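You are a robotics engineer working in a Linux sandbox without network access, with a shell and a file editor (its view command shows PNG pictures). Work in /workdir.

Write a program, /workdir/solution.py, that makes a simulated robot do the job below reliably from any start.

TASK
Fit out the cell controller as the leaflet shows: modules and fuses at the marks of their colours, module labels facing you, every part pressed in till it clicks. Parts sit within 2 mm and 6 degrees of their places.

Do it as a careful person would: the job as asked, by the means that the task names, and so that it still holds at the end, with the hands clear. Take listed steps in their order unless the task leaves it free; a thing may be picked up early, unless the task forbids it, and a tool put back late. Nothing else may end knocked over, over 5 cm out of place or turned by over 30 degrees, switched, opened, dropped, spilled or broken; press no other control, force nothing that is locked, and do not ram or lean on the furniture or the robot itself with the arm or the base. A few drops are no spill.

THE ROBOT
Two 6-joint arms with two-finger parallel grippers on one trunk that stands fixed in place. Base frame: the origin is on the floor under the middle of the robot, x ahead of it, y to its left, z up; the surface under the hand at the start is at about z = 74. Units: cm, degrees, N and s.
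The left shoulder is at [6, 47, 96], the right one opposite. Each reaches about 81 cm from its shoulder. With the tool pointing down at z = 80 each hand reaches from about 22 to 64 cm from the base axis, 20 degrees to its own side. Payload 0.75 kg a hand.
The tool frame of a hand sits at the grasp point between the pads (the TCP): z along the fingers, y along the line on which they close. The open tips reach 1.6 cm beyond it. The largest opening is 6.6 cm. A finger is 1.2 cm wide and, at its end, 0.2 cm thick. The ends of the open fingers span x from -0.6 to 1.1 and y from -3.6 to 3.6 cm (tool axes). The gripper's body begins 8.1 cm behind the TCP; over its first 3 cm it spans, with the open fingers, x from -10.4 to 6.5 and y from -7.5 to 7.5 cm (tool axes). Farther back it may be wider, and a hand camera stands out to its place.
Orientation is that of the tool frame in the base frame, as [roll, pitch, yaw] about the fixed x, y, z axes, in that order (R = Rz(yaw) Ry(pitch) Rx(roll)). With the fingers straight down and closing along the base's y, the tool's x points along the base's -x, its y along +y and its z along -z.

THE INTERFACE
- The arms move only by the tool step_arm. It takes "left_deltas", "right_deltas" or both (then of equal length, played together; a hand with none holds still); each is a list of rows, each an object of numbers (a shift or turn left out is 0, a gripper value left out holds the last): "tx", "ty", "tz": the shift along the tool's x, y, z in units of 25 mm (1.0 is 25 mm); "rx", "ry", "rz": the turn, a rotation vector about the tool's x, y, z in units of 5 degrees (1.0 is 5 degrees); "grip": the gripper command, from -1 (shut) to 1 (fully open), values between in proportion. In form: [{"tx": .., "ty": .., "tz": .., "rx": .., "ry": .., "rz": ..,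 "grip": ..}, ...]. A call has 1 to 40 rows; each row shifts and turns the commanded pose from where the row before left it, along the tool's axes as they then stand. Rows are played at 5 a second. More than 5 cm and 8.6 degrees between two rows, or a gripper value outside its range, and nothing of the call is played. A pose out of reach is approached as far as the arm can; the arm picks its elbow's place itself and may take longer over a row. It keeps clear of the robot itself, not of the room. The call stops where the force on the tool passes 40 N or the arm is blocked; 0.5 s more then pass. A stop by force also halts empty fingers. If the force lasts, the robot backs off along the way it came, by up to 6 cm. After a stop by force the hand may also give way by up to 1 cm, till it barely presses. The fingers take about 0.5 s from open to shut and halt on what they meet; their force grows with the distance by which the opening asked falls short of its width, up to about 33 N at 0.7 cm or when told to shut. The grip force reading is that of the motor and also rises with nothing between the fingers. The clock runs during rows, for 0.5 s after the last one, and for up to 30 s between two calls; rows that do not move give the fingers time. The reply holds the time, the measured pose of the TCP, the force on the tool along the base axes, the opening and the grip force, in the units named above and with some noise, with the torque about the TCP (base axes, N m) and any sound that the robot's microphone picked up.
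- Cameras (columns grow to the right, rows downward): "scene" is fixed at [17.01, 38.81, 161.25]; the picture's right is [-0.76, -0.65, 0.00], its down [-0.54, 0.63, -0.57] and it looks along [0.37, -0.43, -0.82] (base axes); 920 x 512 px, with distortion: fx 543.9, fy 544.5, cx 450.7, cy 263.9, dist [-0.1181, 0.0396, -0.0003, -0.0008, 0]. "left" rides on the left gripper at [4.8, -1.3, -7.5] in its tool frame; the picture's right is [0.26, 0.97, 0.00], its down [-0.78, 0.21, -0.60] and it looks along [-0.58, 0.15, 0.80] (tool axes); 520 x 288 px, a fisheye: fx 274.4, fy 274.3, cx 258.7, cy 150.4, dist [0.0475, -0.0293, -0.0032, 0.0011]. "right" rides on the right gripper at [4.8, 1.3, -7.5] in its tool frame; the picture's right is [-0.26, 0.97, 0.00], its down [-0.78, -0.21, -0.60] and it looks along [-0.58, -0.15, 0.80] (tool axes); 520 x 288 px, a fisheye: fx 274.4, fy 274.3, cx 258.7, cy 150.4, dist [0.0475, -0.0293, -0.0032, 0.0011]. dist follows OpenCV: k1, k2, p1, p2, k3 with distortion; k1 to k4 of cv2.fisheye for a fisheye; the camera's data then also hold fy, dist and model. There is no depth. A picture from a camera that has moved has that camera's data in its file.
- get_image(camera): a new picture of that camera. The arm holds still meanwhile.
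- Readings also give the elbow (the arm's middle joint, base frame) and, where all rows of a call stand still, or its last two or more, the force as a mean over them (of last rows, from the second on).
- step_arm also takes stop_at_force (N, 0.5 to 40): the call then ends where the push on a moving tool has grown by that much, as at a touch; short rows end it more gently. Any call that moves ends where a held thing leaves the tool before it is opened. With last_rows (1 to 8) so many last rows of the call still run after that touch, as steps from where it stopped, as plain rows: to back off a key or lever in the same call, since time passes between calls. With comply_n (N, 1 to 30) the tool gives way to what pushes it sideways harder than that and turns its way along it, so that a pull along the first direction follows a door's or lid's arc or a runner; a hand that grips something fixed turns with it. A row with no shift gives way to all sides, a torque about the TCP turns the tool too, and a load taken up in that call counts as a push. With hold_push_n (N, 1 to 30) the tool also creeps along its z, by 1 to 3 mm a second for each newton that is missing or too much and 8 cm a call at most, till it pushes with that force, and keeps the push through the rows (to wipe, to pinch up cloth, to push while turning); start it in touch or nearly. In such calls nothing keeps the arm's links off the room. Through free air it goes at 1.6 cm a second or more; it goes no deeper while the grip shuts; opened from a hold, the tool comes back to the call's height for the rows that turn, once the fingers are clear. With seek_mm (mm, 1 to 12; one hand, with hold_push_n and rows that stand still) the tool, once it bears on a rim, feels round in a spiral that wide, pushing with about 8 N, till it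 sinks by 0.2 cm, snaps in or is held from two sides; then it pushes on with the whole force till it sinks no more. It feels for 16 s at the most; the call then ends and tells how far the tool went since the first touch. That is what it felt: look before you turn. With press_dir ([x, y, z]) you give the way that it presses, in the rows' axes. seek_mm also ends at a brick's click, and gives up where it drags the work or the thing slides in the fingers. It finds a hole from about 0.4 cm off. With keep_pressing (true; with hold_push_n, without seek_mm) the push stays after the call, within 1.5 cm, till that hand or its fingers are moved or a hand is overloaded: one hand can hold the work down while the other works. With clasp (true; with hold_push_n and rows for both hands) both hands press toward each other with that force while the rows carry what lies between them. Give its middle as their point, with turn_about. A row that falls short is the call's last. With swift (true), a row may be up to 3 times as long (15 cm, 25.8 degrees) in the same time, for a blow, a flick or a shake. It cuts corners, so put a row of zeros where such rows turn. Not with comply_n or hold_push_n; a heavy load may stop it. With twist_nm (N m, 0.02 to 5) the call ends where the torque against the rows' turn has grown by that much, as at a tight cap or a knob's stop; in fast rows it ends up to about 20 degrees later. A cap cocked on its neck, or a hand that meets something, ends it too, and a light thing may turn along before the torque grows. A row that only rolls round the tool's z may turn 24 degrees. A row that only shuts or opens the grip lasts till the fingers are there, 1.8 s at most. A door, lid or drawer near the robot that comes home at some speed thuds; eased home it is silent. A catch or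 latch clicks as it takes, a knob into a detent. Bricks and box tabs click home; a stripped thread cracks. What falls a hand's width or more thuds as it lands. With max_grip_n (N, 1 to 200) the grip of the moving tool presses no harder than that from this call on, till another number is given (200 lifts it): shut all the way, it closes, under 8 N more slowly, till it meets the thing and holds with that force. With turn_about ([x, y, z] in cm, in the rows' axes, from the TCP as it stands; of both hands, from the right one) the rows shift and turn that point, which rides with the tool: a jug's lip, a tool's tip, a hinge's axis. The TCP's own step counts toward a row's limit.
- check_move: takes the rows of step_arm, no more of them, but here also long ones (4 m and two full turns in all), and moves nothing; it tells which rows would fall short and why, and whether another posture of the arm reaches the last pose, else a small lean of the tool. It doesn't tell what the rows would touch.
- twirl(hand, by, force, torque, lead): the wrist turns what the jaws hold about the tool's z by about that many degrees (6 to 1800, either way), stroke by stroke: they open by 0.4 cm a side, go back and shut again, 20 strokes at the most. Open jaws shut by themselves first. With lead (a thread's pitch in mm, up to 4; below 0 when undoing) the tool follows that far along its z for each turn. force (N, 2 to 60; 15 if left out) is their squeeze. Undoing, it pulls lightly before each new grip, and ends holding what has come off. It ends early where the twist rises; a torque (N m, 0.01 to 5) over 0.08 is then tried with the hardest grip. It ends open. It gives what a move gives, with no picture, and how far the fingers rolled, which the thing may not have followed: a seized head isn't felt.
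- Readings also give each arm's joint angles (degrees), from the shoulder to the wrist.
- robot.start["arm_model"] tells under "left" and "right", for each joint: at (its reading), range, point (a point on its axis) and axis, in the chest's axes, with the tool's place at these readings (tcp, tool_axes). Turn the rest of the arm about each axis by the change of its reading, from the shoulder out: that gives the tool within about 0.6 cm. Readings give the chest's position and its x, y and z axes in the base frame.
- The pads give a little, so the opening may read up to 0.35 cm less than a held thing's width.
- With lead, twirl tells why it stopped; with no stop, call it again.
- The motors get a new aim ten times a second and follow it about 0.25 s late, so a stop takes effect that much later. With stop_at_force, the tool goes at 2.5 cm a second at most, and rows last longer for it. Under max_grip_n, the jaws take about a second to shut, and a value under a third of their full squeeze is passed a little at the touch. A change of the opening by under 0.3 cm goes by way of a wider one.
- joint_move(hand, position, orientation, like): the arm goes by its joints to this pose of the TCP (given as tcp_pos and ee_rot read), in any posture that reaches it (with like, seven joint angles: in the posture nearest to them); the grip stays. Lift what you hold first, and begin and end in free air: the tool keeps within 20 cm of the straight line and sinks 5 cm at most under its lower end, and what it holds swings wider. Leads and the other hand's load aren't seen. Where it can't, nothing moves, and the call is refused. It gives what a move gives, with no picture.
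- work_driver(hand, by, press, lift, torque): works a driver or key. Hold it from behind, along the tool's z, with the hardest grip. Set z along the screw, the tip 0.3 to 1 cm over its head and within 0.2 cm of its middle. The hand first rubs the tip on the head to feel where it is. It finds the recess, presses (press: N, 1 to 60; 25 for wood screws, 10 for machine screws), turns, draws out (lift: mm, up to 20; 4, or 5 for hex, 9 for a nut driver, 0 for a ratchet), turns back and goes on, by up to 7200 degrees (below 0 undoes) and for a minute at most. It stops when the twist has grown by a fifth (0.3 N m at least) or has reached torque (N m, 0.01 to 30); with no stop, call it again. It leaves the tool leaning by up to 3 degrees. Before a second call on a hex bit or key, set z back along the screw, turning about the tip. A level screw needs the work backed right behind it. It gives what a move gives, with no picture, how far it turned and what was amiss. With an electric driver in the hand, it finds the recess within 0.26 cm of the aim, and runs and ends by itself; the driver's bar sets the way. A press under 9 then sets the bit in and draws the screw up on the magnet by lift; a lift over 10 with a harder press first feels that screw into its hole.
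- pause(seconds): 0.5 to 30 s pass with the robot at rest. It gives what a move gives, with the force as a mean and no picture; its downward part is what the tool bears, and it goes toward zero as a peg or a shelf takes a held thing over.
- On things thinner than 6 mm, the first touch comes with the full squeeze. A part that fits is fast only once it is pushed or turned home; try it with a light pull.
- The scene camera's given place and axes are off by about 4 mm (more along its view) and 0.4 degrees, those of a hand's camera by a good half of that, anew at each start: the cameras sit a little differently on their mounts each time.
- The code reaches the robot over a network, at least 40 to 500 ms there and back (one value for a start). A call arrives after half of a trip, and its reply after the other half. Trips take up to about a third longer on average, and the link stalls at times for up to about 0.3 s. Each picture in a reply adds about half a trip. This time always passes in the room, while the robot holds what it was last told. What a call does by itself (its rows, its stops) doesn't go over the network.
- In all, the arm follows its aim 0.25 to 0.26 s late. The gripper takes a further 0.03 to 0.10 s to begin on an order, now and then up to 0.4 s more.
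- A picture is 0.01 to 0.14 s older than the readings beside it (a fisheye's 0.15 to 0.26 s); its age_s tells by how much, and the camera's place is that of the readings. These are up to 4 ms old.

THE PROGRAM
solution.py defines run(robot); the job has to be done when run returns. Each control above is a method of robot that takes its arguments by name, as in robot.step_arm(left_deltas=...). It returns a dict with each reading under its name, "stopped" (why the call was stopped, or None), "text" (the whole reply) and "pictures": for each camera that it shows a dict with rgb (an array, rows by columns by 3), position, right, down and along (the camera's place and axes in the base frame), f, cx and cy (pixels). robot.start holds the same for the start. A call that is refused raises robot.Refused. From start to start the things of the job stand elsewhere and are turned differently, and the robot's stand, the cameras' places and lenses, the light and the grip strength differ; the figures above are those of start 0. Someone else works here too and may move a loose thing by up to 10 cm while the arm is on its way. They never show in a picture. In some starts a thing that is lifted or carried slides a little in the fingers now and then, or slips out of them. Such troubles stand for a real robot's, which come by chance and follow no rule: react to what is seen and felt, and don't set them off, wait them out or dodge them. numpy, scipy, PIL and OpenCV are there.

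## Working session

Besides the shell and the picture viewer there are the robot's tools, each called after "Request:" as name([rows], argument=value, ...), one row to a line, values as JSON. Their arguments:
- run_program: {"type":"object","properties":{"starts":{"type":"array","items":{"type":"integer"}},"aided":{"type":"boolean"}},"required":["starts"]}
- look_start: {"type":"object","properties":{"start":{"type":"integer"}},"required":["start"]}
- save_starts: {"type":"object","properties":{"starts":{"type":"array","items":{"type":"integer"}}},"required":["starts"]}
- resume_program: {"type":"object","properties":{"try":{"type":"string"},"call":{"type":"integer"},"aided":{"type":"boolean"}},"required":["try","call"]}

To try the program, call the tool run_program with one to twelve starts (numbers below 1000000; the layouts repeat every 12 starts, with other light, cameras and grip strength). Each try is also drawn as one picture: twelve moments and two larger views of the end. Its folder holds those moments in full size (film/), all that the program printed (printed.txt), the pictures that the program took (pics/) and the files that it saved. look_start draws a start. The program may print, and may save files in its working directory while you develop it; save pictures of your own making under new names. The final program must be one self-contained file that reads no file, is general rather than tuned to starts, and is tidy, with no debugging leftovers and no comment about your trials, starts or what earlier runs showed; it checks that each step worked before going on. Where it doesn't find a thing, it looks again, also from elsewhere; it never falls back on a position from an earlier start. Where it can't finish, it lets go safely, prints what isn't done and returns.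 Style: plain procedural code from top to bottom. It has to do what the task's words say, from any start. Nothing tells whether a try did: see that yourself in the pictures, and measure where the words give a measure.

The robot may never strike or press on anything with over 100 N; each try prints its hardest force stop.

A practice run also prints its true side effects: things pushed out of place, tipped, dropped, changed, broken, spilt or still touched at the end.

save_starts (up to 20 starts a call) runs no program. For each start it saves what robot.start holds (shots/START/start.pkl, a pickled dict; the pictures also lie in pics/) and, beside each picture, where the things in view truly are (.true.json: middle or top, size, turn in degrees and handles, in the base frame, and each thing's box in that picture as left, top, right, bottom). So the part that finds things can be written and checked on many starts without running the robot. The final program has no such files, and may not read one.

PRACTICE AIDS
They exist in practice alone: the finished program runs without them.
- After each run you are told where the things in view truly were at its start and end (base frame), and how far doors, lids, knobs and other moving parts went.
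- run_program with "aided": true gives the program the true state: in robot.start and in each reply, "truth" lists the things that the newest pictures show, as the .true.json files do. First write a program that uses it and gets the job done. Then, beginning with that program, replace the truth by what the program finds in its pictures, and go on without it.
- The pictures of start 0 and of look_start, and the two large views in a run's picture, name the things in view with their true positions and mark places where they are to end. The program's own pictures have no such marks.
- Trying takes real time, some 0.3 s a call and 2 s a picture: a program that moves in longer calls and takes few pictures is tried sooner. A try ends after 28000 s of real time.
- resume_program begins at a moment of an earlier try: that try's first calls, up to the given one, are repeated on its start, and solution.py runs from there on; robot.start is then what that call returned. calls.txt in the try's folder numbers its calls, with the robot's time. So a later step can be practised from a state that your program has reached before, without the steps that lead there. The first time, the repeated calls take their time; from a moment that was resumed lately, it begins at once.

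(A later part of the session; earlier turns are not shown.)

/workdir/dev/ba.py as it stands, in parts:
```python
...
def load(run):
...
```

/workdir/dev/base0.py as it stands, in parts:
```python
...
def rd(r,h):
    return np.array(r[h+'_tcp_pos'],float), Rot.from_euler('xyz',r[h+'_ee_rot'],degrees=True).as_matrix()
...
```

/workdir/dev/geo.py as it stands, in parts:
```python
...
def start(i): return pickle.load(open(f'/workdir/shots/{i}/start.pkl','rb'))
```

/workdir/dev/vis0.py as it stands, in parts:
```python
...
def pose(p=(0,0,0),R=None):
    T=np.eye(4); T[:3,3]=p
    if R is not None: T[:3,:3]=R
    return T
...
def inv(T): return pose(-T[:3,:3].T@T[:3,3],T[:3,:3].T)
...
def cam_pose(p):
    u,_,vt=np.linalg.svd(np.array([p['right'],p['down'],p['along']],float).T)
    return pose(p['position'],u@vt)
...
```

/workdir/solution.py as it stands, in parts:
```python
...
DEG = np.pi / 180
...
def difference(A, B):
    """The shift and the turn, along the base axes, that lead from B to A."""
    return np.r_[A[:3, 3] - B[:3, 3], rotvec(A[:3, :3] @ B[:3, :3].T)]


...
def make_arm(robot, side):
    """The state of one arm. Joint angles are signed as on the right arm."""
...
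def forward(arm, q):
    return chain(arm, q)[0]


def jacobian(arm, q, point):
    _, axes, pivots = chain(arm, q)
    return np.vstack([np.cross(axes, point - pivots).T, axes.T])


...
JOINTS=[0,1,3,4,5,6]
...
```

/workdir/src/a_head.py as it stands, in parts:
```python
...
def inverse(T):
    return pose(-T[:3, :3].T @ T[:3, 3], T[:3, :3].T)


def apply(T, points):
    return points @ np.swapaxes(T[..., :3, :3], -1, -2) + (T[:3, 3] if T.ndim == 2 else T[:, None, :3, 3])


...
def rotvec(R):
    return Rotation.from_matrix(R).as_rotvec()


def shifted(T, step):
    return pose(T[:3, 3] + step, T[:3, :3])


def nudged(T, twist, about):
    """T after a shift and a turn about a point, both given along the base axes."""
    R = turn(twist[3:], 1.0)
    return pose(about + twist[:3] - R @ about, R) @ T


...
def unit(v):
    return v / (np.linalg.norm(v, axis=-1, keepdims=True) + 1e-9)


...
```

```bash
cd /workdir/dev; cat > t8.py <<'E'
import sys;sys.path.insert(0,'..')
from solution import *
np.set_printoptions(linewidth=220,suppress=True,precision=2)
L=pickle.load(open('../runs/007_start5/log.pkl','rb'))
class R: start=pickle.load(open('../shots/5/start.pkl','rb'))
A=make_arm(R,'right');q0=None
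for i,e in enumerate(L[1:]):
    r=e['r'];J=jacobian(A,e['q'],np.array(r['right_tcp_pos']));J[:3]/=100
    tau=J.T@np.r_[r['right_wrist_force'],r['right_ft_torque']]
    if e['tag']=='jm': q0=e['cmd']
    if e['tag'] in('down','line') or 'press' in e['tag']: print(e['tag'],r['right_tcp_pos'],r['right_ee_rot'],'e',(e['cmd']-e['q'])/DEG,r['right_wrist_force'],tau,r['stopped'])
    elif i<38 or e['tag']!='stair': print(e['tag'][:2],r['time_s'],((e['cmd']-q0)/DEG)[1].round(1),'q',(e['q']-q0)/DEG,'e',(e['cmd']-e['q'])/DEG,tau)
print(L[1]['r']['text'][-300:])
E
python3 t8.py
```

```text
jm 4.6 0.0 q [-0.26  0.62  1.07  0.51  0.25  0.16] e [ 0.26 -0.62 -1.07 -0.51 -0.25 -0.16] [-0.58  0.35  1.07  0.17  1.21  0.05]
pa 7.3 0.0 q [-0.24  0.69  0.92  0.47  0.22  0.08] e [ 0.24 -0.69 -0.92 -0.47 -0.22 -0.08] [-1.06 -0.53  0.65 -0.12  1.24  0.02]
pa 10.0 0.0 q [-0.23  0.83  0.66  0.5   0.32  0.01] e [ 0.23 -0.83 -0.66 -0.5  -0.32 -0.01] [-1.4   0.25  0.84 -0.08  1.03  0.05]
st 11.1 0.3 q [-0.06  1.23  0.87  0.35  0.38  0.24] e [ 0.18 -0.93 -0.62 -0.1  -0.23  0.01] [-0.45 -0.01  0.39 -0.08  0.55 -0.02]
st 12.0 0.6 q [-0.04  1.22  2.21  0.27 -0.47  1.  ] e [ 0.28 -0.62 -1.71  0.23  0.77 -0.5 ] [ 0.3  -0.18 -0.62 -0.06 -0.64 -0.01]
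st 13.0 0.9 q [0.13 1.36 2.22 0.53 0.   1.27] e [ 0.23 -0.46 -1.47  0.22  0.45 -0.52] [-0.65 -0.11  0.86 -0.02  1.17 -0.01]
st 13.9 1.2 q [0.24 1.84 2.53 0.79 0.01 1.47] e [ 0.24 -0.64 -1.53  0.21  0.59 -0.47] [ 0.51 -0.38 -0.53 -0.04 -0.47 -0.02]
st 14.8 1.5 q [0.34 2.01 2.48 1.32 0.53 1.61] e [ 0.26 -0.51 -1.23 -0.07  0.22 -0.36] [-0.67  0.59  1.43  0.1   1.42 -0.  ]
st 15.7 1.8 q [0.36 2.57 2.22 1.86 0.9  1.1 ] e [ 0.36 -0.77 -0.72 -0.36 -0.    0.4 ] [-0.9   0.65  1.47  0.09  1.48  0.04]
st 16.6 2.1 q [0.58 3.14 1.62 1.89 1.19 1.69] e [ 0.26 -1.04  0.13 -0.14 -0.14  0.06] [ 0.57 -0.78 -0.68 -0.1  -0.41 -0.05]
st 17.5 1.8 q [0.57 3.04 2.1  1.91 0.8  1.49] e [ 0.15 -1.24 -0.6  -0.41  0.1   0.01] [-0.63 -0.1   0.02 -0.12  0.15 -0.01]
st 18.8 1.5 q [0.57 3.12 1.02 1.97 1.41 0.87] e [ 0.03 -1.62  0.23 -0.72 -0.66  0.38] [-1.01  1.04  1.4   0.14  1.18  0.04]
st 19.7 1.2 q [0.55 3.24 0.82 1.59 0.83 0.81] e [-0.07 -2.04  0.18 -0.59 -0.23  0.19] [ 0.39 -0.31 -0.6  -0.01 -0.57  0.01]
st 20.6 0.9 q [0.54 2.95 0.76 1.43 0.91 0.62] e [-0.18 -2.05 -0.01 -0.68 -0.46  0.13] [0.02 0.93 1.   0.27 0.67 0.06]
st 21.5 0.6 q [0.5  3.12 0.21 0.97 0.64 0.28] e [-0.26 -2.52  0.29 -0.47 -0.34  0.22] [ 1.4   0.   -1.06  0.15 -1.46 -0.  ]
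st 22.6 0.3 q [0.37 2.75 0.61 0.56 0.19 0.28] e [-0.25 -2.45 -0.36 -0.31 -0.04 -0.03] [ 0.78  0.78 -0.44  0.18 -1.11 -0.  ]
st 23.5 0.0 q [ 0.29  2.5   0.31  0.53  0.34 -0.04] e [-0.29 -2.5  -0.31 -0.53 -0.34  0.04] [0.35 1.05 0.56 0.32 0.03 0.07]
st 24.4 -0.3 q [ 0.18  2.49 -0.95  0.25  0.6  -0.7 ] e [-0.3  -2.79  0.7  -0.5  -0.75  0.45] [-0.08  0.32 -0.25 -0.05 -0.5  -0.03]
st 25.3 -0.6 q [ 0.02  2.29 -0.62  0.05  0.3  -0.64] e [-0.26 -2.89  0.12 -0.55 -0.6   0.14] [ 0.09  0.57 -0.25  0.11 -0.68  0.06]
st 26.4 -0.9 q [-0.02  1.66 -0.73 -0.54 -0.06 -0.86] e [-0.34 -2.56 -0.02 -0.21 -0.39  0.11] [ 0.3   0.02 -0.8   0.   -1.09  0.01]
st 27.4 -1.2 q [-0.07  1.69 -1.62 -0.57  0.33 -1.2 ] e [-0.41 -2.89  0.62 -0.43 -0.93  0.2 ] [ 0.53  0.39 -0.5   0.07 -0.95 -0.01]
st 28.3 -1.5 q [-0.28  1.52 -2.57 -0.51  0.51 -1.98] e [-0.32 -3.02  1.32 -0.74 -1.26  0.73] [ 0.59 -0.03 -1.09 -0.02 -1.5  -0.  ]
st 29.2 -1.8 q [-0.51  0.55 -1.17 -1.05 -0.68 -1.82] e [-0.21 -2.35 -0.33 -0.45 -0.22  0.32] [ 0.86 -0.48 -1.56 -0.09 -1.81 -0.02]
st 30.1 -2.1 q [-0.57  0.45 -2.38 -1.26 -0.21 -2.18] e [-0.27 -2.55  0.63 -0.49 -0.84  0.43] [ 0.71 -0.16 -0.81  0.02 -1.05 -0.02]
st 31.1 -1.8 q [-0.57  0.42 -1.38 -1.56 -0.86 -1.63] e [-0.15 -2.22 -0.12  0.06 -0.04  0.13] [ 0.62  0.12 -0.58 -0.01 -0.94 -0.05]
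st 32.0 -1.5 q [-0.58  0.34 -1.07 -1.31 -0.51 -1.17] e [-0.02 -1.84 -0.18  0.06 -0.24 -0.08] [ 0.59 -0.34 -0.9  -0.11 -0.98 -0.02]
st 33.0 -1.2 q [-0.58  0.38 -0.61 -0.56 -0.49 -0.95] e [ 0.1  -1.58 -0.39 -0.44 -0.11 -0.05] [-0.27  0.12  0.55  0.04  0.64  0.01]
st 34.0 -0.9 q [-0.54  0.55 -0.13 -0.6  -0.68 -0.48] e [ 0.18 -1.45 -0.62 -0.15  0.23 -0.27] [ 0.4  -0.54 -1.   -0.11 -0.97 -0.  ]
st 35.0 -0.6 q [-0.53  0.61  0.57 -0.48 -0.64 -0.06] e [ 0.29 -1.21 -1.07 -0.02  0.34 -0.44] [ 0.29 -0.18 -0.43 -0.02 -0.43  0.03]
st 36.0 -0.3 q [-0.45  0.61  0.52 -0.01 -0.06 -0.14] e [ 0.33 -0.91 -0.77 -0.24 -0.09 -0.11] [-0.54  0.46  1.09  0.1   1.09 -0.  ]
st 36.9 0.0 q [-0.17  0.61  0.86 -0.08 -0.21  0.06] e [ 0.17 -0.61 -0.86  0.08  0.21 -0.06] [ 0.26 -1.08 -0.93 -0.18 -0.5  -0.02]
ju 38.0 2.1 q [0.67 2.74 2.05 1.94 0.82 1.53] e [ 0.17 -0.64 -0.3  -0.19  0.23  0.22] [ 0.24 -0.81 -0.42 -0.13 -0.03 -0.05]
pa 39.7 2.1 q [0.72 2.71 2.27 1.81 0.78 1.73] e [ 0.12 -0.61 -0.52 -0.06  0.27  0.02] [ 0.06 -1.46 -0.93 -0.26 -0.23 -0.02]
pa 43.4 2.1 q [0.71 2.77 2.35 1.85 0.74 1.7 ] e [ 0.13 -0.67 -0.6  -0.1   0.31  0.05] [-0.17 -0.44 -0.16 -0.19  0.07 -0.08]
pa 49.1 2.1 q [0.72 2.84 2.49 1.85 0.65 1.73] e [ 0.12 -0.74 -0.74 -0.1   0.4   0.02] [-0.36 -0.96 -0.34 -0.24  0.19 -0.03]
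pa 57.0 2.1 q [0.72 3.04 2.31 1.98 0.84 1.59] e [ 0.12 -0.94 -0.56 -0.23  0.21  0.16] [ 0.57 -0.59 -0.19  0.06  0.09 -0.  ]
jm 57.9 0.0 q [0.23 2.63 0.54 0.49 0.32 0.04] e [-0.23 -2.63 -0.54 -0.49 -0.32 -0.04] [-0.57  0.93  0.34  0.08 -0.13  0.02]
jm 59.6 0.0 q [-0.15  2.11  0.08 -0.07 -0.04 -0.27] e [ 0.15 -2.11 -0.08  0.07  0.04  0.27] [ 0.16  0.19 -1.34 -0.13 -1.12 -0.03]
pa 62.3 0.0 q [-0.15  1.98  0.29  0.   -0.04 -0.18] e [ 0.15 -1.98 -0.29 -0.    0.04  0.18] [ 0.17  0.   -1.36 -0.18 -1.07 -0.06]
pa 65.0 0.0 q [-0.14  1.92  0.35  0.   -0.03 -0.18] e [ 0.14 -1.92 -0.35 -0.    0.03  0.18] [ 0.2  -0.11 -1.31 -0.15 -0.98 -0.03]
ju 92.4 2.1 q [0.68 2.63 2.21 1.79 0.81 1.72] e [ 0.16 -0.53 -0.46 -0.04  0.24  0.03] [-0.3  -0.39 -0.   -0.15  0.15 -0.06]
pa 94.1 2.1 q [0.69 2.69 2.14 1.84 0.95 1.7 ] e [ 0.15 -0.59 -0.39 -0.09  0.1   0.05] [-0.25 -1.16 -0.42 -0.2   0.12 -0.02]
pa 97.8 2.1 q [0.69 2.74 2.16 1.94 0.93 1.66] e [ 0.15 -0.64 -0.41 -0.19  0.12  0.09] [-0.44 -0.03  0.17 -0.13  0.15 -0.01]
pa 103.5 2.1 q [0.72 2.76 2.3  1.87 0.84 1.67] e [ 0.12 -0.66 -0.55 -0.12  0.21  0.08] [-0.53 -0.23 -0.08 -0.23  0.03 -0.02]
pa 111.2 2.1 q [0.75 2.87 2.31 1.9  0.88 1.71] e [ 0.09 -0.77 -0.56 -0.15  0.17  0.04] [-0.3  -0.03  0.06 -0.09  0.05 -0.02]
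jm 112.2 0.0 q [0.29 2.14 0.88 0.21 0.27 0.41] e [-0.29 -2.14 -0.88 -0.21 -0.27 -0.41] [ 0.02  1.07  0.42  0.16 -0.08  0.06]
line [41.91, -5.49, 82.81] [178.4, -44.0, 0.6] e [ 0.21 -1.11 -0.08 -0.67 -0.18  0.31] [0.4, 1.3, 0.7] [ 0.3  -0.52 -0.62 -0.16 -0.2  -0.02] None
down [41.87, -5.48, 79.21] [178.8, -44.2, 0.3] e [ 0.15 -0.64 -0.18 -0.73 -0.22  0.34] [-0.3, 0.6, 1.1] [ 0.31 -0.65 -0.44 -0.12 -0.02  0.  ] None
down [41.84, -5.39, 78.8] [178.8, -44.4, 0.5] e [ 0.04 -0.59 -0.17 -0.49 -0.24  0.26] [-0.4, 0.3, 0.9] [ 0.27 -0.45 -0.24 -0.06 -0.01 -0.03] None
down [41.8, -5.46, 78.24] [178.6, -44.3, 0.7] e [ 0.05 -0.58 -0.3  -0.54 -0.2   0.38] [-1.8, -1.2, 1.8] [ 0.32 -0.57  0.21  0.05  0.26 -0.04] None
down [41.77, -5.52, 77.72] [178.6, -44.2, 0.6] e [ 0.07 -0.54 -0.38 -0.68 -0.2   0.4 ] [-1.0, -1.7, 0.7] [-0.25  0.02  0.53  0.15  0.36  0.02] None
down [41.74, -5.56, 77.11] [178.4, -44.2, 0.9] e [ 0.06 -0.62 -0.49 -0.49 -0.11  0.35] [-0.4, -1.9, 2.3] [-0.56 -0.82  0.08 -0.06  0.53 -0.01] None
down [41.76, -5.51, 76.79] [178.8, -44.3, 0.6] e [ 0.06 -0.4  -0.57 -0.4  -0.02  0.16] [-0.6, -0.6, 1.8] [-0.01 -0.78 -0.18 -0.04  0.21  0.01] None
down [41.65, -5.72, 75.95] [178.2, -44.1, 1.0] e [ 0.05 -0.66 -0.79 -0.38 -0.05  0.13] [-1.9, -2.5, 1.5] [-0.17 -0.19  0.69  0.21  0.48  0.05] None
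down [41.64, -5.7, 75.52] [178.1, -44.1, 1.1] e [ 0.02 -0.61 -0.73 -0.52 -0.14  0.36] [-2.0, -3.2, 2.6] [-0.33 -0.55  0.72  0.1   0.7  -0.05] None
down [41.66, -5.69, 75.09] [178.2, -44.1, 1.0] e [ 0.04 -0.54 -0.71 -0.6  -0.13  0.42] [-1.4, -2.7, 2.2] [-0.41 -0.47  0.58  0.11  0.59 -0.02] None
down [41.73, -5.6, 74.98] [178.5, -44.4, 0.8] e [ 0.02 -0.13 -0.74 -0.48 -0.26  0.39] [-3.8, -6.3, 6.4] [-0.62 -1.8   1.01  0.12  1.28 -0.07] None
down [41.82, -5.45, 74.96] [178.6, -44.9, 0.5] e [-0.12  0.17 -0.44 -0.56 -0.88  0.51] [-8.5, -9.1, 14.7] [ 0.26 -5.26  0.45 -0.01  2.13 -0.04] None
down [41.88, -5.4, 74.91] [178.8, -45.3, 0.3] e [-0.18  0.65 -0.58 -0.39 -1.16  0.42] [-10.0, -10.4, 18.4] [ 0.38 -6.78  0.2  -0.1   2.57 -0.06] None
down [41.92, -5.35, 74.89] [178.9, -45.8, 0.1] e [-0.3   1.13 -0.7  -0.2  -1.62  0.28] [-13.5, -14.3, 23.5] [ 0.41 -8.48  0.6  -0.06  3.48 -0.06] None
press 2 [41.93, -5.34, 74.91] [179.5, -45.5, -1.0] e [-0.25  1.36 -0.28 -0.   -1.92  0.28] [-14.9, -15.7, 26.9] [ 0.52 -9.96  0.32 -0.14  3.79 -0.03] None
press 4 [41.93, -5.33, 74.91] [179.9, -45.5, -1.5] e [-0.24  1.6  -0.16  1.   -2.08 -0.1 ] [-10.4, -11.9, 28.8] [ -0.01 -12.12  -2.14  -1.03   3.63  -0.07] None
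press 6 [41.93, -5.32, 74.91] [-179.7, -45.4, -2.0] e [-0.22  1.86 -0.02  1.85 -2.2  -0.32] [-9.2, -10.4, 29.4] [ -0.02 -12.71  -2.84  -1.35   3.65  -0.17] None
press 9 [41.94, -5.31, 74.91] [-178.9, -44.9, -3.2] e [-0.09  2.27  0.37  2.45 -2.34 -0.3 ] [-8.3, -9.8, 32.7] [ -0.18 -14.75  -4.14  -1.81   3.78  -0.15] None
press 12 [41.95, -5.29, 74.93] [-177.7, -44.0, -4.8] e [ 0.16  2.83  0.72  2.58 -2.17 -0.1 ] [-7.8, -8.1, 38.1] [  0.21 -18.13  -6.34  -2.43   3.7   -0.09] None
press 15 [41.95, -5.36, 75.01] [-177.3, -43.7, -5.7] e [ 0.24  3.33  0.97  3.36 -2.59 -0.09] [-1.1, -2.1, 2.1] [-0.37 -0.63  0.28  0.09  0.48  0.06] stopped in row 2 (right hand): the force on the tool passed its limit at 45 N (the readings are from after the stop); the commanded pose is now the measured one
line [42.77, -4.13, 87.41] [-179.4, -49.7, 0.6] e [-0.64  1.96  1.35  3.74 -2.07 -0.35] [2.2, 4.1, -1.9] [ 0.61  0.6  -0.79 -0.15 -0.84  0.  ] None
[-4.4, -4.8, 0.3]
right_ft_torque: [0.02, 0.11, -0.05]
right_opening: 6.58
right_finger_force: 0.0
right_joint angles: [49.6, 60.2, 0.0, 35.1, -38.2, 60.3, -118.0]
right_elbow: [24.71, -24.92, 105.8]
chest position: [-0.01, 0.01, 96.01]
chest axes: [[1.0, 0.0, 0.0], [0.0, 1.0, 0.0], [0.0, 0.0, 1.0]]
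```

```bash
cd /workdir/dev; cat > t8.py <<'E'
import sys;sys.path.insert(0,'..')
from solution import *
np.set_printoptions(linewidth=220,suppress=True,precision=2)
L=pickle.load(open('../runs/007_start5/log.pkl','rb'))
class R: start=pickle.load(open('../shots/5/start.pkl','rb'))
A=make_arm(R,'right');q0=None
for i,e in enumerate(L[1:]):
    r=e['r'];
    if e['tag']=='jm': q0=e['cmd']
    if e['tag']=='stair':
        d=difference(forward(A,e['q']),forward(A,e['cmd']))
        if i>38: print('e',(e['cmd']-e['q'])/DEG,'d',d[:3],d[3:]/DEG)
        elif i<16: print('d',d[:3],d[3:]/DEG)
E
python3 t8.py
```

```text
d [-0.1  -0.45 -1.55] [-1.27  1.18 -0.32]
d [-0.04 -0.51 -1.75] [-1.1   0.96 -0.14]
d [-0.06 -0.51 -1.44] [-0.99  0.86 -0.32]
d [-0.08 -0.51 -1.67] [-1.1   0.95 -0.2 ]
d [-0.09 -0.53 -1.39] [-0.91  1.05 -0.41]
d [-0.04 -0.56 -1.43] [-1.18  1.24 -0.11]
d [ 0.06 -0.37 -1.16] [-0.74  0.75 -0.32]
d [-0.23 -0.38 -1.9 ] [-1.11  1.44 -0.14]
d [-0.33 -0.29 -1.93] [-1.3   1.74 -0.23]
d [-0.38 -0.14 -2.4 ] [-1.34  1.74  0.01]
d [-0.54 -0.14 -2.58] [-1.53  2.05 -0.08]
d [-0.52 -0.03 -2.89] [-1.79  1.94  0.16]
d [-0.55 -0.1  -3.19] [-1.96  2.05  0.17]
e [ 0.24 -1.58 -0.24 -0.12  0.03  0.1 ] d [-0.07 -0.43 -1.65] [-1.44  1.12 -0.18]
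e [ 0.26 -1.23 -0.58  0.03  0.35  0.17] d [-0.04 -0.48 -1.47] [-1.26  0.86  0.01]
e [ 0.32 -0.97 -0.63  0.17  0.43  0.14] d [ 0.06 -0.49 -1.23] [-1.08  0.59  0.  ]
e [ 0.35 -0.69 -0.43 -0.06  0.36  0.44] d [ 0.09 -0.38 -0.87] [-0.71  0.53  0.16]
e [ 0.42 -0.42 -0.45 -0.06  0.16  0.23] d [ 0.13 -0.45 -0.63] [-0.61  0.48 -0.17]
e [ 0.39 -0.36 -0.46 -0.22  0.29  0.34] d [ 0.09 -0.38 -0.59] [-0.42  0.52 -0.07]
e [ 0.32 -0.56 -0.32 -0.17  0.13  0.28] d [ 0.04 -0.36 -0.7 ] [-0.6   0.58 -0.08]
e [ 0.15 -0.9  -0.55  0.13 -0.05 -0.11] d [-0.13 -0.52 -1.11] [-1.28  0.73 -0.23]
e [ 0.05 -1.21 -0.53 -0.28 -0.22 -0.01] d [-0.36 -0.48 -1.43] [-1.47  1.28 -0.23]
e [-0.08 -1.44 -0.65 -0.24 -0.18  0.01] d [-0.49 -0.49 -1.72] [-1.76  1.44 -0.06]
e [-0.21 -1.69 -0.9  -0.12 -0.09 -0.06] d [-0.63 -0.53 -2.09] [-2.14  1.59  0.08]
e [-0.22 -2.03 -0.75 -0.33 -0.32 -0.24] d [-0.72 -0.54 -2.36] [-2.32  1.95 -0.21]
e [-0.32 -2.01 -0.9  -0.28 -0.11 -0.15] d [-0.78 -0.46 -2.43] [-2.3   1.91  0.05]
e [-0.23 -2.05 -1.   -0.27 -0.1  -0.23] d [-0.73 -0.55 -2.53] [-2.38  1.99 -0.11]
e [-0.26 -1.86 -1.23 -0.22 -0.05 -0.04] d [-0.77 -0.57 -2.48] [-2.45  1.95  0.13]
e [-0.26 -2.04 -0.75 -0.23 -0.14 -0.18] d [-0.65 -0.4  -2.42] [-2.23  1.84 -0.03]
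e [-0.11 -2.04 -0.94 -0.47 -0.09 -0.18] d [-0.65 -0.5  -2.56] [-2.19  2.12 -0.23]
e [-0.25 -2.02 -1.03 -0.41 -0.06 -0.19] d [-0.74 -0.43 -2.59] [-2.25  2.11 -0.08]
e [-0.29 -2.07 -1.03 -0.44 -0.12 -0.25] d [-0.78 -0.4  -2.67] [-2.3   2.2  -0.11]
e [-0.19 -1.92 -1.22 -0.5   0.04  0.04] d [-0.72 -0.44 -2.63] [-2.26  2.19  0.1 ]
e [-0.17 -1.98 -1.29 -0.5   0.01 -0.18] d [-0.72 -0.48 -2.75] [-2.3   2.29 -0.13]
e [-0.04 -1.63 -1.06 -0.21  0.27  0.07] d [-0.44 -0.41 -2.21] [-1.87  1.6   0.14]
e [ 0.07 -1.29 -0.92  0.05  0.5  -0.18] d [-0.21 -0.37 -1.76] [-1.35  1.01 -0.05]
e [ 0.2  -1.02 -0.65  0.08  0.18  0.1 ] d [-0.06 -0.44 -1.35] [-1.29  0.82 -0.03]
e [ 0.31 -0.72 -0.52 -0.1   0.33  0.24] d [ 0.05 -0.36 -0.99] [-0.77  0.64 -0.01]
e [ 0.25 -0.64 -0.24 -0.19  0.    0.24] d [ 0.02 -0.3  -0.78] [-0.7   0.66 -0.08]
e [ 0.24 -0.47 -0.17  0.04  0.13  0.3 ] d [ 0.12 -0.24 -0.54] [-0.54  0.28  0.09]
e [ 0.38 -0.35 -0.36 -0.17  0.31  0.43] d [ 0.15 -0.31 -0.54] [-0.38  0.4   0.06]
```

```bash
cd /workdir/dev; cat > t8.py <<'E'
import sys;sys.path.insert(0,'..')
from solution import *
np.set_printoptions(linewidth=220,suppress=True,precision=2)
L=pickle.load(open('../runs/007_start5/log.pkl','rb'))
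for i,e in enumerate(L[1:]):
    r=e['r'];
    if i<11 or 30<i<37: print(e['tag'][:2],r['right_tcp_pos'],r['right_ee_rot'],np.array(r['right_joint angles'])[JOINTS],e['q']/DEG,r['right_elbow'],r['left_tcp_pos'],r['left_ee_rot'])
E
python3 t8.py
```

```text
jm [57.83, -2.54, 88.42] [178.6, -43.4, 0.4] [  49.6   60.2   35.1  -38.2   60.3 -118. ] [  49.63   60.14   35.32  -38.17   60.18 -117.96] [24.71, -24.92, 105.8] [34.9, 39.92, 99.34] [179.7, -1.3, 179.8]
pa [57.85, -2.49, 88.45] [178.6, -43.5, 0.5] [  49.7   60.3   35.   -38.2   60.2 -118.2] [  49.66   60.21   35.17  -38.22   60.15 -118.04] [24.71, -24.92, 105.8] [34.89, 39.94, 99.35] [179.7, -1.3, 179.8]
pa [57.86, -2.46, 88.44] [178.6, -43.5, 0.5] [  49.7   60.3   34.9  -38.2   60.2 -118.2] [  49.67   60.35   34.92  -38.18   60.25 -118.11] [24.71, -24.92, 105.8] [34.88, 39.95, 99.34] [179.7, -1.3, 179.8]
st [57.67, -2.43, 87.86] [178.0, -43.2, 0.9] [  49.9   60.8   35.   -38.4   60.4 -117.8] [  49.84   60.75   35.12  -38.33   60.31 -117.89] [24.62, -24.9, 105.52] [34.87, 39.95, 99.34] [179.7, -1.3, 179.8]
st [57.5, -2.48, 87.07] [178.0, -42.8, 0.9] [  49.9   60.9   36.1  -38.4   59.6 -117.2] [  49.86   60.74   36.47  -38.41   59.46 -117.12] [24.75, -24.85, 105.31] [34.87, 39.96, 99.34] [179.7, -1.3, 179.8]
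st [57.25, -2.47, 86.8] [177.9, -42.3, 0.6] [  50.1   60.9   36.3  -38.2   60.  -116.9] [  50.03   60.89   36.48  -38.16   59.94 -116.85] [24.76, -24.87, 105.29] [34.86, 39.96, 99.34] [179.7, -1.3, 179.8]
st [56.99, -2.47, 85.99] [177.5, -41.6, 0.8] [  50.1   61.4   36.7  -37.9   59.9 -116.7] [  50.14   61.36   36.78  -37.9    59.94 -116.65] [24.66, -24.71, 104.91] [34.86, 39.96, 99.34] [179.7, -1.3, 179.9]
st [56.74, -2.49, 85.69] [177.5, -40.9, 0.4] [  50.3   61.6   36.7  -37.5   60.4 -116.5] [  50.24   61.53   36.73  -37.36   60.46 -116.52] [24.62, -24.61, 105.22] [34.86, 39.96, 99.34] [179.7, -1.3, 179.9]
st [56.55, -2.52, 85.07] [176.9, -40.1, 0.9] [  50.3   62.1   36.3  -36.9   60.9 -117.1] [  50.26   62.09   36.47  -36.82   60.83 -117.02] [24.74, -24.7, 104.74] [34.85, 39.97, 99.34] [179.7, -1.3, 179.9]
st [56.4, -2.34, 84.77] [177.2, -40.0, 0.3] [  50.5   62.6   36.   -36.8   61.  -116.5] [  50.48   62.66   35.88  -36.79   61.12 -116.43] [24.75, -24.34, 104.62] [34.85, 39.97, 99.34] [179.7, -1.3, 179.9]
st [56.36, -2.34, 84.6] [177.0, -39.9, 0.8] [  50.5   62.7   36.   -36.8   60.9 -116.7] [  50.47   62.56   36.36  -36.77   60.73 -116.64] [24.75, -24.34, 104.62] [34.85, 39.97, 99.34] [179.7, -1.3, 179.9]
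ju [56.32, -2.19, 84.98] [177.4, -40.1, 0.6] [  50.6   62.3   36.3  -36.8   60.7 -116.6] [  50.57   62.26   36.3   -36.74   60.75 -116.6 ] [24.55, -24.27, 104.68] [34.8, 40.02, 99.37] [179.7, -1.2, 179.9]
pa [56.27, -2.21, 84.89] [177.3, -40.1, 0.6] [  50.6   62.3   36.4  -36.8   60.7 -116.6] [  50.62   62.23   36.53  -36.87   60.71 -116.39] [24.55, -24.27, 104.68] [34.8, 40.02, 99.37] [179.7, -1.2, 179.9]
pa [56.25, -2.23, 84.77] [177.2, -40.0, 0.7] [  50.6   62.4   36.5  -36.8   60.7 -116.5] [  50.61   62.29   36.6   -36.83   60.67 -116.43] [24.64, -24.46, 104.58] [34.8, 40.03, 99.38] [179.7, -1.2, 179.9]
pa [56.21, -2.24, 84.6] [177.1, -39.9, 0.8] [  50.6   62.4   36.5  -36.8   60.7 -116.5] [  50.62   62.36   36.75  -36.83   60.58 -116.39] [24.64, -24.46, 104.58] [34.79, 40.03, 99.39] [179.7, -1.1, 179.9]
pa [56.18, -2.27, 84.45] [176.9, -39.7, 0.9] [  50.6   62.5   36.6  -36.8   60.7 -116.5] [  50.62   62.56   36.56  -36.7    60.77 -116.54] [24.64, -24.46, 104.58] [34.81, 40.03, 99.42] [179.7, -1.1, 179.9]
jm [57.35, -2.22, 86.41] [176.9, -42.4, 2.1] [  50.2   62.2   34.7  -38.3   60.3 -118.1] [  50.13   62.15   34.79  -38.19   60.25 -118.08] [24.61, -24.66, 104.67] [34.81, 40.03, 99.42] [179.7, -1.1, 179.9]
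```

```bash
cd /workdir/src; cat > b_shapes.py <<'E'
# ---------------------------------------------------------------- what the things look like

PAINT = dict(mat=(88, 125, 98), plate=(160, 165, 150), rail=(150, 160, 142), black=(55, 56, 52),
             pit=(28, 30, 26), gold=(165, 135, 50), white=(215, 215, 195), led=(80, 210, 90),
             orange=(210, 120, 40), steel=(70, 85, 72), power=(130, 136, 128), network=(50, 92, 150),
             input=(205, 210, 190), drive=(58, 58, 54), safety=(200, 170, 35), plug=(50, 125, 55),
             relay=(210, 120, 40), red=(165, 40, 35), blue=(50, 100, 170), fibre=(125, 60, 155),
             holder=(55, 56, 52))
MODULES = ('power', 'network', 'input', 'drive', 'safety')
SIZE = dict({name: (5.57, 2.98, 6.02) for name in MODULES}, plug=(3.74, 1.74, 2.48), relay=(2.71, 2.14, 4.03),
            red=(2.6, 1.43, 2.62), blue=(2.6, 1.43, 2.62), fibre=(1.2, 1.37, 4.92), holder=(3.95, 7.94, 2.42))
FOOT = 0.8
SOCKET_FLOOR = 1.35
BAY_X, BAY_Y = 3.51, (9.2, 4.6, 0, -4.6, -9.2)
ROW_X, RELAY_Y, FUSE_Y = -4.3, (9.2, 4.6, 0), dict(red=-5.2, blue=-9.4)
SLOT_X, CAGE_X, CAGE_DEPTH = 0.41, (1.71, -0.9), 2.5


def block(x, y, length, width, low, high, paint, shade=1.0):
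    return [(x - length / 2, y - width / 2, low, x + length / 2, y + width / 2, high,
             *np.multiply(PAINT[paint], shade))]


def pierced(x, y, length, width, low, high, paint, holes):
    """A block with holes (x, y, length, width) in a row along x."""
    boxes, start, colour = [], x - length / 2, PAINT[paint]
    for hx, hy, hl, hw in holes:
        boxes += [(start, y - width / 2, low, hx - hl / 2, y + width / 2, high, *colour),
                  (hx - hl / 2, y - width / 2, low, hx + hl / 2, hy - hw / 2, high, *colour),
                  (hx - hl / 2, hy + hw / 2, low, hx + hl / 2, y + width / 2, high, *colour)]
        start = hx + hl / 2
    return boxes + [(start, y - width / 2, low, x + length / 2, y + width / 2, high, *colour)]


def lining(x, y, length, width, low, high, paint, shade=1.0):
    """The floor and the four walls of a hole."""
    skin = 0.008
    boxes = block(x, y, length, width, low, low + skin, paint, shade)
    for side in (-0.5, 0.5):
        boxes += block(x + side * length, y, skin, width, low, high - skin, paint, shade)
        boxes += block(x, y + side * width, length, skin, low, high - skin, paint, shade)
    return boxes


def plate_boxes():
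    boxes = block(0.1, 0, 16.94, 27.95, 0, 0.34, 'plate') + block(3.5, 0, 6.7, 23.5, 0.34, 1.13, 'pit', 1.3)
    for name, y in zip(MODULES, BAY_Y):
        hole, low, high = (BAY_X, y, 4.51, 2.31), y - 2.3 - 0.3 * (y < -9), y + 2.3 + 0.3 * (y > 9)
        boxes += pierced(3.5, (low + high) / 2, 6.79, high - low, 1.13, 2.13, 'rail', [hole])
        boxes += pierced(3.42, y, 6.36, 4.08, 2.13, 2.15, name, [hole]) + lining(*hole, 1.15, 2.15, 'pit', 1.4)
        boxes += block(BAY_X, y, 3.44, 1.25, 1.15, 1.17, 'gold')
    for y, width in [(y, 2.77) for y in RELAY_Y] + [(y, 2.27) for y in FUSE_Y.values()]:
        hole = (ROW_X, y, 2.3, width - 1.06)
        boxes += pierced(ROW_X, y, 3.77, width, 0.34, 2.12, 'black', [hole]) + lining(*hole, 1.34, 2.12, 'pit')
        boxes += block(ROW_X, y, 1.43, hole[3] / 2, 1.34, 1.36, 'gold')
    for name, y in FUSE_Y.items():
        boxes += block(-7.15, y, 1.28, 2.79, 0.34, 0.36, name)
    return boxes


def part_boxes(kind):
    length, width, height = SIZE[kind]
    if kind in MODULES:
        cages = kind == 'network'
        holes = [(x, 0, 0.95, 1.44) for x in sorted(CAGE_X)] if cages else [(SLOT_X, 0, 3.31, 1.27)]
        floor = height - (CAGE_DEPTH if cages else FOOT)
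        boxes = block(0, 0, 4.4, 2.2, 0, FOOT, 'pit') + block(0, 0, length, width, FOOT, floor, kind)
        boxes += pierced(0, 0, length, width, floor, height, kind, holes)
        for hole in holes:
            boxes += lining(*hole, floor, height, kind, 0.3 if cages else 0.5)
        for y in (-0.8, 0, 0.8):
            boxes += block(-2.33, y, 0.49, 0.43, height, height + 0.06, 'led')
        return boxes + block(-length / 2, 0, 0.02, 2.61, 1.38, 5.45, 'white', 1.2)
    if kind == 'plug':
        boxes = block(0, 0, 3.2, 1.15, 0, FOOT, kind, 0.5) + block(0, 0, length, width, FOOT, height, kind)
        for i in range(6):
            boxes += block((i - 2.5) * 0.59, 0, 0.36, 0.36, height, height + 0.06, 'orange')
        return boxes
    if kind == 'relay':
        return (block(0, 0, 2.2, 1.6, 0, FOOT, 'pit') + block(0, 0, length, width, FOOT, 1.18, 'pit')
                + block(0, 0, length, width, 1.18, height, kind)
                + block(0, 0, 1.22, 0.83, height, height + 0.025, 'white'))
    if kind == 'fibre':
        return (block(0, 0, 0.85, 1.35, 0, 4.44, 'steel') + block(0, 0, length, width, 4.44, height, kind)
                + block(0, 0.35, 0.48, 0.48, height, height + 0.01, 'pit')
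                + block(0, -0.35, 0.48, 0.48, height, height + 0.01, 'pit'))
    if kind == 'holder':
        return block(0, 0, length, width, 0, height, kind)
    return block(0, 0, 2.2, 1.1, 0, FOOT, 'gold', 0.7) + block(0, 0, length, width, FOOT, height, kind)


def make_shape(boxes, solids=None):
    """Painted boxes, points every millimetre along their edges, and the solids to keep clear of."""
    boxes = np.array(boxes, float)
    low, high = boxes[:, :3], boxes[:, 3:6]
    points, along, rank = [], [], []
    for box in boxes:
        ends = box[:6].reshape(2, 3)
        thin = ends[1] - ends[0] < 0.03
        if thin[:2].any() and box[6:].sum() < 400:
            continue
        for a, i, j in np.ndindex(3, 2, 2):
            b, c = (a + 1) % 3, (a + 2) % 3
            if thin[a] or (thin[b] and not i) or (thin[c] and not j):
                continue
            span = ends[1, a] - ends[0, a] - 0.1
            count = max(1, int(span / 0.1))
            edge = np.zeros((count, 3))
            edge[:, a] = ends[0, a] + 0.05 + span * (np.arange(count) + 0.5) / count
            edge[:, b], edge[:, c] = ends[i, b], ends[j, c]
            points.append(edge)
            along += [a] * count
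            rank += list(np.arange(count) - count // 2)
    bounds = np.r_[low.min(0), high.max(0)]
    return dict(low=low, high=high, colour=boxes[:, 6:], points=np.vstack(points), along=np.array(along),
                rank=np.array(rank), bounds=bounds, solids=np.array(solids or [bounds])[:, :6])


SHAPES = {kind: make_shape(part_boxes(kind)) for kind in SIZE}
SHAPES['plate'] = make_shape(plate_boxes(), block(0.1, 0, 17, 28, 0, 0.4, 'plate')
                             + block(3.5, 0, 6.8, 23.6, 0, 2.15, 'rail')
                             + block(ROW_X, 0, 3.8, 21.2, 0, 2.15, 'black'))


E
cat > c_vision.py <<'E'
# ---------------------------------------------------------------- fitting shapes to pictures

def camera_pose(picture):
    axes = np.transpose([picture['right'], picture['down'], picture['along']])
    return pose(picture['position'], Rotation.from_matrix(axes).as_matrix())


def project(view, points):
    """Pixels of points in the base frame."""
    x, y, z = np.moveaxis((points - view['camera'][:3, 3]) @ view['camera'][:3, :3], -1, 0)
    d = view['dist']
    if view['model'] == 'fisheye':
        radius = np.hypot(x, y) + 1e-12
        angle = np.minimum(np.arctan2(radius, z), 1.4)
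        a2 = angle * angle
        scale = angle * (1 + a2 * (d[0] + a2 * (d[1] + a2 * (d[2] + a2 * d[3])))) / radius
        u, v = x * scale, y * scale
    else:
        a, b = x / np.maximum(z, 1), y / np.maximum(z, 1)
        r2 = a * a + b * b
        scale = 1 + r2 * (d[0] + r2 * (d[1] + r2 * d[4]))
        u = a * scale + 2 * d[2] * a * b + d[3] * (r2 + 2 * a * a)
        v = b * scale + 2 * d[3] * a * b + d[2] * (r2 + 2 * b * b)
    return np.stack([u * view['f'] + view['cx'], v * view['fy'] + view['cy']], -1)


def read_pixels(image, pixels):
    grid = pixels.reshape(len(pixels), -1, 2).astype(np.float32)
    values = cv2.remap(image, grid[..., 0], grid[..., 1], cv2.INTER_LINEAR, borderMode=cv2.BORDER_CONSTANT)
    return values.reshape(pixels.shape[:-1] + image.shape[2:])


def hit_boxes(origin, slopes, low, high):
    """Where rays enter boxes, and where they pass each pair of faces."""
    a, b = (low - origin) * slopes[:, None], (high - origin) * slopes[:, None]
    near, far = np.minimum(a, b), np.maximum(a, b)
    enter = np.maximum(np.maximum(near[..., 0], near[..., 1]), near[..., 2])
    leave = np.minimum(np.minimum(far[..., 0], far[..., 1]), far[..., 2])
    return np.where((enter <= leave) & (enter > 0), enter, np.inf), near


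def cast_rays(view, rays, things):
    """For rays from the camera: the distance, the expected colour and which thing they meet."""
    origin = view['camera'][:3, 3]
    distance = (view['table'] - 0.3 - origin[2]) / np.minimum(rays[:, 2], -1e-3)
    colour = np.tile(np.array(PAINT['mat'], float), (len(rays), 1))
    owner = np.full(len(rays), -1)
    for index, thing in enumerate(things):
        shape, T = SHAPES[thing['kind']], thing['pose']
        start, local = apply(inverse(T), origin), rays @ T[:3, :3]
        slopes = 1 / np.where(abs(local) < 1e-9, 1e-9, local)
        i = np.flatnonzero(hit_boxes(start, slopes, shape['bounds'][:3], shape['bounds'][3:])[0][:, 0] < distance)
        if len(i):
            enter, near = hit_boxes(*(a.astype('f4') for a in (start, slopes[i], shape['low'], shape['high'])))
            each, box = np.arange(len(i)), enter.argmin(1)
            first, axis = enter[each, box], near[each, box].argmax(1)
            keep = first < distance[i]
            i, box, axis = i[keep], box[keep], axis[keep]
            light = 0.6 - 0.4 * np.sign(local[i, axis]) * T[2, axis]
            distance[i], colour[i], owner[i] = first[keep], shape['colour'][box] * light[:, None], index
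    return distance, colour, owner


def visible_edges(view, targets, others, gap=3.0, side=2.2, hidden_too=False):
    """Points on the targets' edges, `gap` pixels apart, that should show as clean colour steps."""
    things, origin = targets + others, view['camera'][:3, 3]
    shapes = [SHAPES[t['kind']] for t in targets]
    points = np.vstack([apply(t['pose'], s['points']) for t, s in zip(targets, shapes)])
    tangent = np.vstack([t['pose'][:3, :3].T[s['along']] for t, s in zip(targets, shapes)])
    rank = np.concatenate([s['rank'] for s in shapes])
    pixels = project(view, points)
    step = project(view, points + 0.1 * tangent) - pixels
    length, distance = np.linalg.norm(step, axis=1) + 1e-9, np.linalg.norm(points - origin, axis=1)
    rays = (points - origin) / distance[:, None]
    keep = rank % 2 ** np.clip(np.round(np.log2(gap / length)), 0, 5).astype(int) == 0
    keep &= (rays @ view['camera'][:3, 2] > 0.3) & (length > 0.025 * view['f'] / distance)
    if not hidden_too:
        keep &= read_pixels(view['open'], pixels) > 0.99
    i = np.flatnonzero(keep)
    i = i[cast_rays(view, rays[i], things)[0] > distance[i] - 0.03]
    across = unit(np.cross(rays[i], tangent[i])) / view['f']
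    _, colour, owner = cast_rays(view, np.vstack([rays[i] + s * across for s in (-side, -0.3, 0.3, side)]), things)
    colour, owner = colour.reshape(4, -1, 3), owner.reshape(4, -1)[1:3]
    normal = np.stack([-step[i, 1], step[i, 0]], 1) / length[i, None]
    normal *= np.sign(((project(view, origin + rays[i] + across) - pixels[i]) * normal).sum(1))[:, None]
    jumps = np.linalg.norm(np.diff(colour, axis=0), axis=2)
    keep = (jumps[1] > 18) & (jumps[0] < 14) & (jumps[2] < 14) & ((owner >= 0) & (owner < len(targets))).any(0)
    return dict(points=points[i[keep]], pixels=pixels[i[keep]], normal=normal[keep],
                change=unit(colour[2] - colour[1])[keep])


def match_edges(view, edges, reach):
    """How far along its normal each edge really lies (pixels), and how clearly it shows."""
    steps = np.arange(-reach - 1, reach + 1.01, 0.5)
    line = read_pixels(view['image'], edges['pixels'][:, None] + steps[:, None] * edges['normal'][:, None])
    slope = line[:, 3:] + line[:, 2:-1] - line[:, 1:-2] - line[:, :-3]
    steps = (steps[3:] + steps[:-3]) / 2
    strength = (slope * edges['change'][:, None]).sum(2)
    agree = (strength / (np.linalg.norm(slope, axis=2) + 1e-6))[:, 1:-1]
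    before, here, after = strength[:, :-2], strength[:, 1:-1], strength[:, 2:]
    peak = (here >= before) & (here > after) & (here > 6) & (agree > 0.5)
    score = peak * np.sqrt(abs(here)) * agree ** 2 / (1 + (steps[1:-1] / (0.7 * reach)) ** 2)
    best = np.arange(len(score)), score.argmax(1)
    a, b, c = before[best], here[best], after[best]
    offset = steps[best[1] + 1] + 0.25 * np.clip((a - c) / np.minimum(a - 2 * b + c, -1e-6), -1, 1)
    return offset, peak[best] * np.minimum(b / 30, 1)


def moved(things, move):
    return [dict(thing, pose=move @ thing['pose']) for thing in things]


def fit_edges(view, targets, others, about, spread, reaches, move=np.eye(4)):
    """The rigid move of the targets that lays their edges best on those in the picture.

    `spread` is how far they may be off: three shifts, and three turns about the point `about`.
    The result tells the move, its covariance, and how many and what share of the edges were found.
    """
    prior = np.diag(1 / np.square(spread))
    result = dict(move=move, covariance=np.linalg.inv(prior), count=0, share=0.0)
    for reach in reaches:
        edges = visible_edges(view, moved(targets, move), others)
        if len(edges['points']) < 8:
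            return dict(result, count=0, share=0.0)
        offset, clarity = match_edges(view, edges, reach)
        normal, rest = edges['normal'], apply(inverse(move), edges['points'])
        wanted = edges['pixels'] + offset[:, None] * normal
        for _ in range(4):
            points, centre = apply(move, rest), apply(move, about)
            pixels = project(view, points)
            error = ((wanted - pixels) * normal).sum(1)
            slope = np.stack([((project(view, points + 1e-3 * e) - pixels) * normal).sum(1) for e in (X, Y, Z)], 1)
            J = 1e3 * np.hstack([slope, np.cross(points - centre, slope)])
            weight = clarity / (1 + (error / (0.25 * reach)) ** 2)
            covariance = np.linalg.inv((J.T * weight) @ J + prior)
            so_far = np.r_[centre - about, rotvec(move[:3, :3])]
            move = nudged(move, covariance @ ((J.T * weight) @ error - prior @ so_far), centre)
        found = (abs(error) < 1) & (clarity > 0)
        result = dict(move=move, covariance=covariance, count=int(found.sum()), share=found.mean())
    return result


def slopes_of(view, blur):
    """The picture's colour slopes along columns and rows, nearly of unit length where they are clear."""
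    key = 'slopes', round(blur, 1)
    if key not in view:
        image = cv2.GaussianBlur(view['image'], (0, 0), key[1])
        slopes = np.dstack([cv2.Sobel(image, -1, 1, 0), cv2.Sobel(image, -1, 0, 1)]) / 8
        slopes *= (view['open'] / np.sqrt((slopes * slopes).sum(2) + 9))[..., None]
        view[key] = np.pad(slopes, ((1, 1), (1, 1), (0, 0)))
    return view[key]


def score_edges(view, edges, pixels, blur):
    """How well the edges agree with the picture, for many ways to lay them on it."""
    slopes = slopes_of(view, blur)
    column, row = np.moveaxis(np.rint(pixels + 1).astype(int), -1, 0)
    seen = slopes[np.clip(row, 0, slopes.shape[0] - 1), np.clip(column, 0, slopes.shape[1] - 1)]
    expected = np.hstack([edges['change'] * edges['normal'][:, :1], edges['change'] * edges['normal'][:, 1:]])
    return np.einsum('...nc,nc->...', seen, expected.astype('f4'))


def search_edges(view, targets, others, axis, about, angles, ways, reach, count=13):
    """The best of many moves of the targets: turns about an axis, and shifts along two ways."""
    grid = np.linspace(-reach, reach, count)
    pitch = (grid[1] - grid[0]) * view['f'] / np.linalg.norm(about - view['camera'][:3, 3])
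    best = 0.0, np.eye(4)
    for angle in angles:
        move = nudged(np.eye(4), np.r_[0, 0, 0, angle * axis], about)
        edges = visible_edges(view, moved(targets, move), others, max(3, pitch * 2), 1.0, hidden_too=True)
        if len(edges['points']) >= 8:
            u, v = ((project(view, edges['points'] + 0.1 * way) - edges['pixels']) / 0.1 for way in ways)
            pixels = edges['pixels'] + grid[:, None, None, None] * u + grid[:, None, None] * v
            score = score_edges(view, edges, pixels, max(1.0, 0.6 * pitch)) / len(edges['points'])
            i, j = np.unravel_index(score.argmax(), score.shape)
            if score[i, j] > best[0]:
                best = score[i, j], shifted(move, grid[i] * ways[0] + grid[j] * ways[1])
    return best


def finger_outlines(opening):
    """The corners of the convex pieces that make up both fingers, in the tool frame."""
    return [piece * [1, side, 1] + [0, side * opening / 2, 0] for side in (-1, 1) for piece in FINGER]


def make_view(picture, camera, table, tool=None, opening=None):
    """A picture made ready for fitting; 'open' is 1 where neither a finger nor the border is."""
    view = dict(picture, camera=camera, table=table)
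    view['image'] = cv2.GaussianBlur(picture['rgb'].astype('f4'), (0, 0), 0.6)
    covered = np.zeros(picture['rgb'].shape[:2], np.uint8)
    if tool is not None:
        blend = np.linspace(0, 1, 6)[:, None, None, None]
        for corners in finger_outlines(opening):
            points = apply(tool, (corners[:, None] * blend + corners * (1 - blend)).reshape(-1, 3))
            points = points[(points - camera[:3, 3]) @ camera[:3, 2] > 0.3]
            cv2.fillConvexPoly(covered, cv2.convexHull(np.rint(project(view, points)).astype(np.int32)), 1)
        covered = cv2.dilate(covered, cv2.getStructuringElement(cv2.MORPH_ELLIPSE, (11, 11)))
    view['open'] = np.pad(1 - covered[3:-3, 3:-3], 3).astype('f4')
    mat = view['image'][view['open'] > 0]
    greenness = mat[:, 1] / (mat[:, [0, 2]].max(1) + 1)
    mat = mat[(greenness > 1.1) & (greenness > np.percentile(greenness, 60))]
    if len(mat) > 500:
        view['image'] *= np.array(PAINT['mat'], 'f4') / np.median(mat, 0)
    return view


E
cd ../dev; python3 - <<'E'
import pickle,numpy as np
from scipy.spatial.transform import Rotation as Rot
from vis0 import *
from base0 import rd
np.set_printoptions(linewidth=220,suppress=True,precision=2)
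for i in range(12):
    s=pickle.load(open(f'../shots/{i}/start.pkl','rb'));o=[]
    for h in('left','right'):
        M=inv(pose(*rd(s,h)))@cam_pose(s['pictures'][h]);a=s['pictures'][h]['rgb'].reshape(-1,3).astype(float)
        g=a[:,1]/(a[:,[0,2]].max(1)+1);k=(g>1.1)&(a[:,1]>60)
        o+=[*M[:3,3],*np.median(a[k],0),k.mean()]
    print(i,np.array(o),s['left_tcp_pos'],s['right_tcp_pos'])
z=pickle.load(open('fing.pkl','rb'));print(z[:24].reshape(8,3),z[24:])
E
```

```text
0 [  4.72  -1.23  -7.33 105.   153.   125.     0.57   4.75   1.19  -7.41  90.   124.    98.     0.53] [33.87, 9.82, 98.1] [37.77, -17.67, 100.36]
1 [  4.77  -1.23  -7.36 109.   142.   109.     0.5    4.74   1.3   -7.39 108.   141.   108.     0.52] [34.67, 6.23, 98.16] [31.4, -16.27, 104.14]
2 [  4.75  -1.29  -7.43 109.   147.   113.     0.52   4.79   1.21  -7.43 119.   158.   124.     0.48] [34.61, 7.18, 102.59] [35.77, -21.6, 104.78]
3 [  4.72  -1.22  -7.36 116.   156.   124.     0.54   4.73   1.22  -7.39 107.   147.   115.     0.43] [27.99, 7.44, 106.96] [35.06, -22.77, 106.15]
4 [  4.81  -1.24  -7.39 105.   141.   118.     0.55   4.74   1.3   -7.43 107.   140.   114.     0.49] [32.46, 14.13, 100.38] [31.65, -15.72, 103.58]
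5 [  4.81  -1.26  -7.34 100.   140.   115.     0.54   4.77   1.35  -7.41 102.   140.   111.     0.51] [34.04, 9.38, 98.37] [37.41, -18.37, 97.55]
6 [  4.74  -1.25  -7.37 111.   150.   118.     0.53   4.72   1.22  -7.43 121.   171.   127.     0.25] [39.15, 14.3, 95.28] [29.64, -74.32, 96.66]
7 [  4.75  -1.2   -7.36 113.   151.   113.     0.51   4.68   1.25  -7.39 128.   166.   123.     0.51] [34.08, 9.39, 103.58] [39.57, -22.1, 100.84]
8 [  4.74  -1.32  -7.38 109.   144.   108.     0.49   4.86   1.24  -7.38 115.   154.   120.     0.45] [27.15, 9.95, 107.27] [34.78, -23.2, 106.94]
9 [  4.81  -1.26  -7.36 122.   164.   130.     0.51   4.79   1.33  -7.38  86.   117.    92.     0.46] [28.36, 5.49, 105.7] [34.81, -23.13, 108.1]
10 [  4.76  -1.32  -7.35 129.   166.   132.     0.48   4.84   1.24  -7.38 132.   170.   137.     0.47] [34.49, 7.67, 100.67] [37.19, -18.83, 98.04]
11 [  4.82  -1.29  -7.35 115.   156.   124.     0.55   4.78   1.33  -7.39 121.   163.   131.     0.5 ] [31.68, 15.75, 102.26] [31.63, -15.81, 102.39]
[[ 0.1   0.02  1.68]
 [ 0.88  0.    1.75]
 [-2.87  0.98 -6.46]
 [ 2.3   0.4  -3.6 ]
 [-1.4   2.   -3.  ]
 [ 2.1   2.42 -4.  ]
 [-0.26  0.1   1.35]
 [ 0.9   0.37  1.4 ]] [ 1.98 -4.91  0.88  0.52  2.44  1.98 -5.53  2.46  0.  ]
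```

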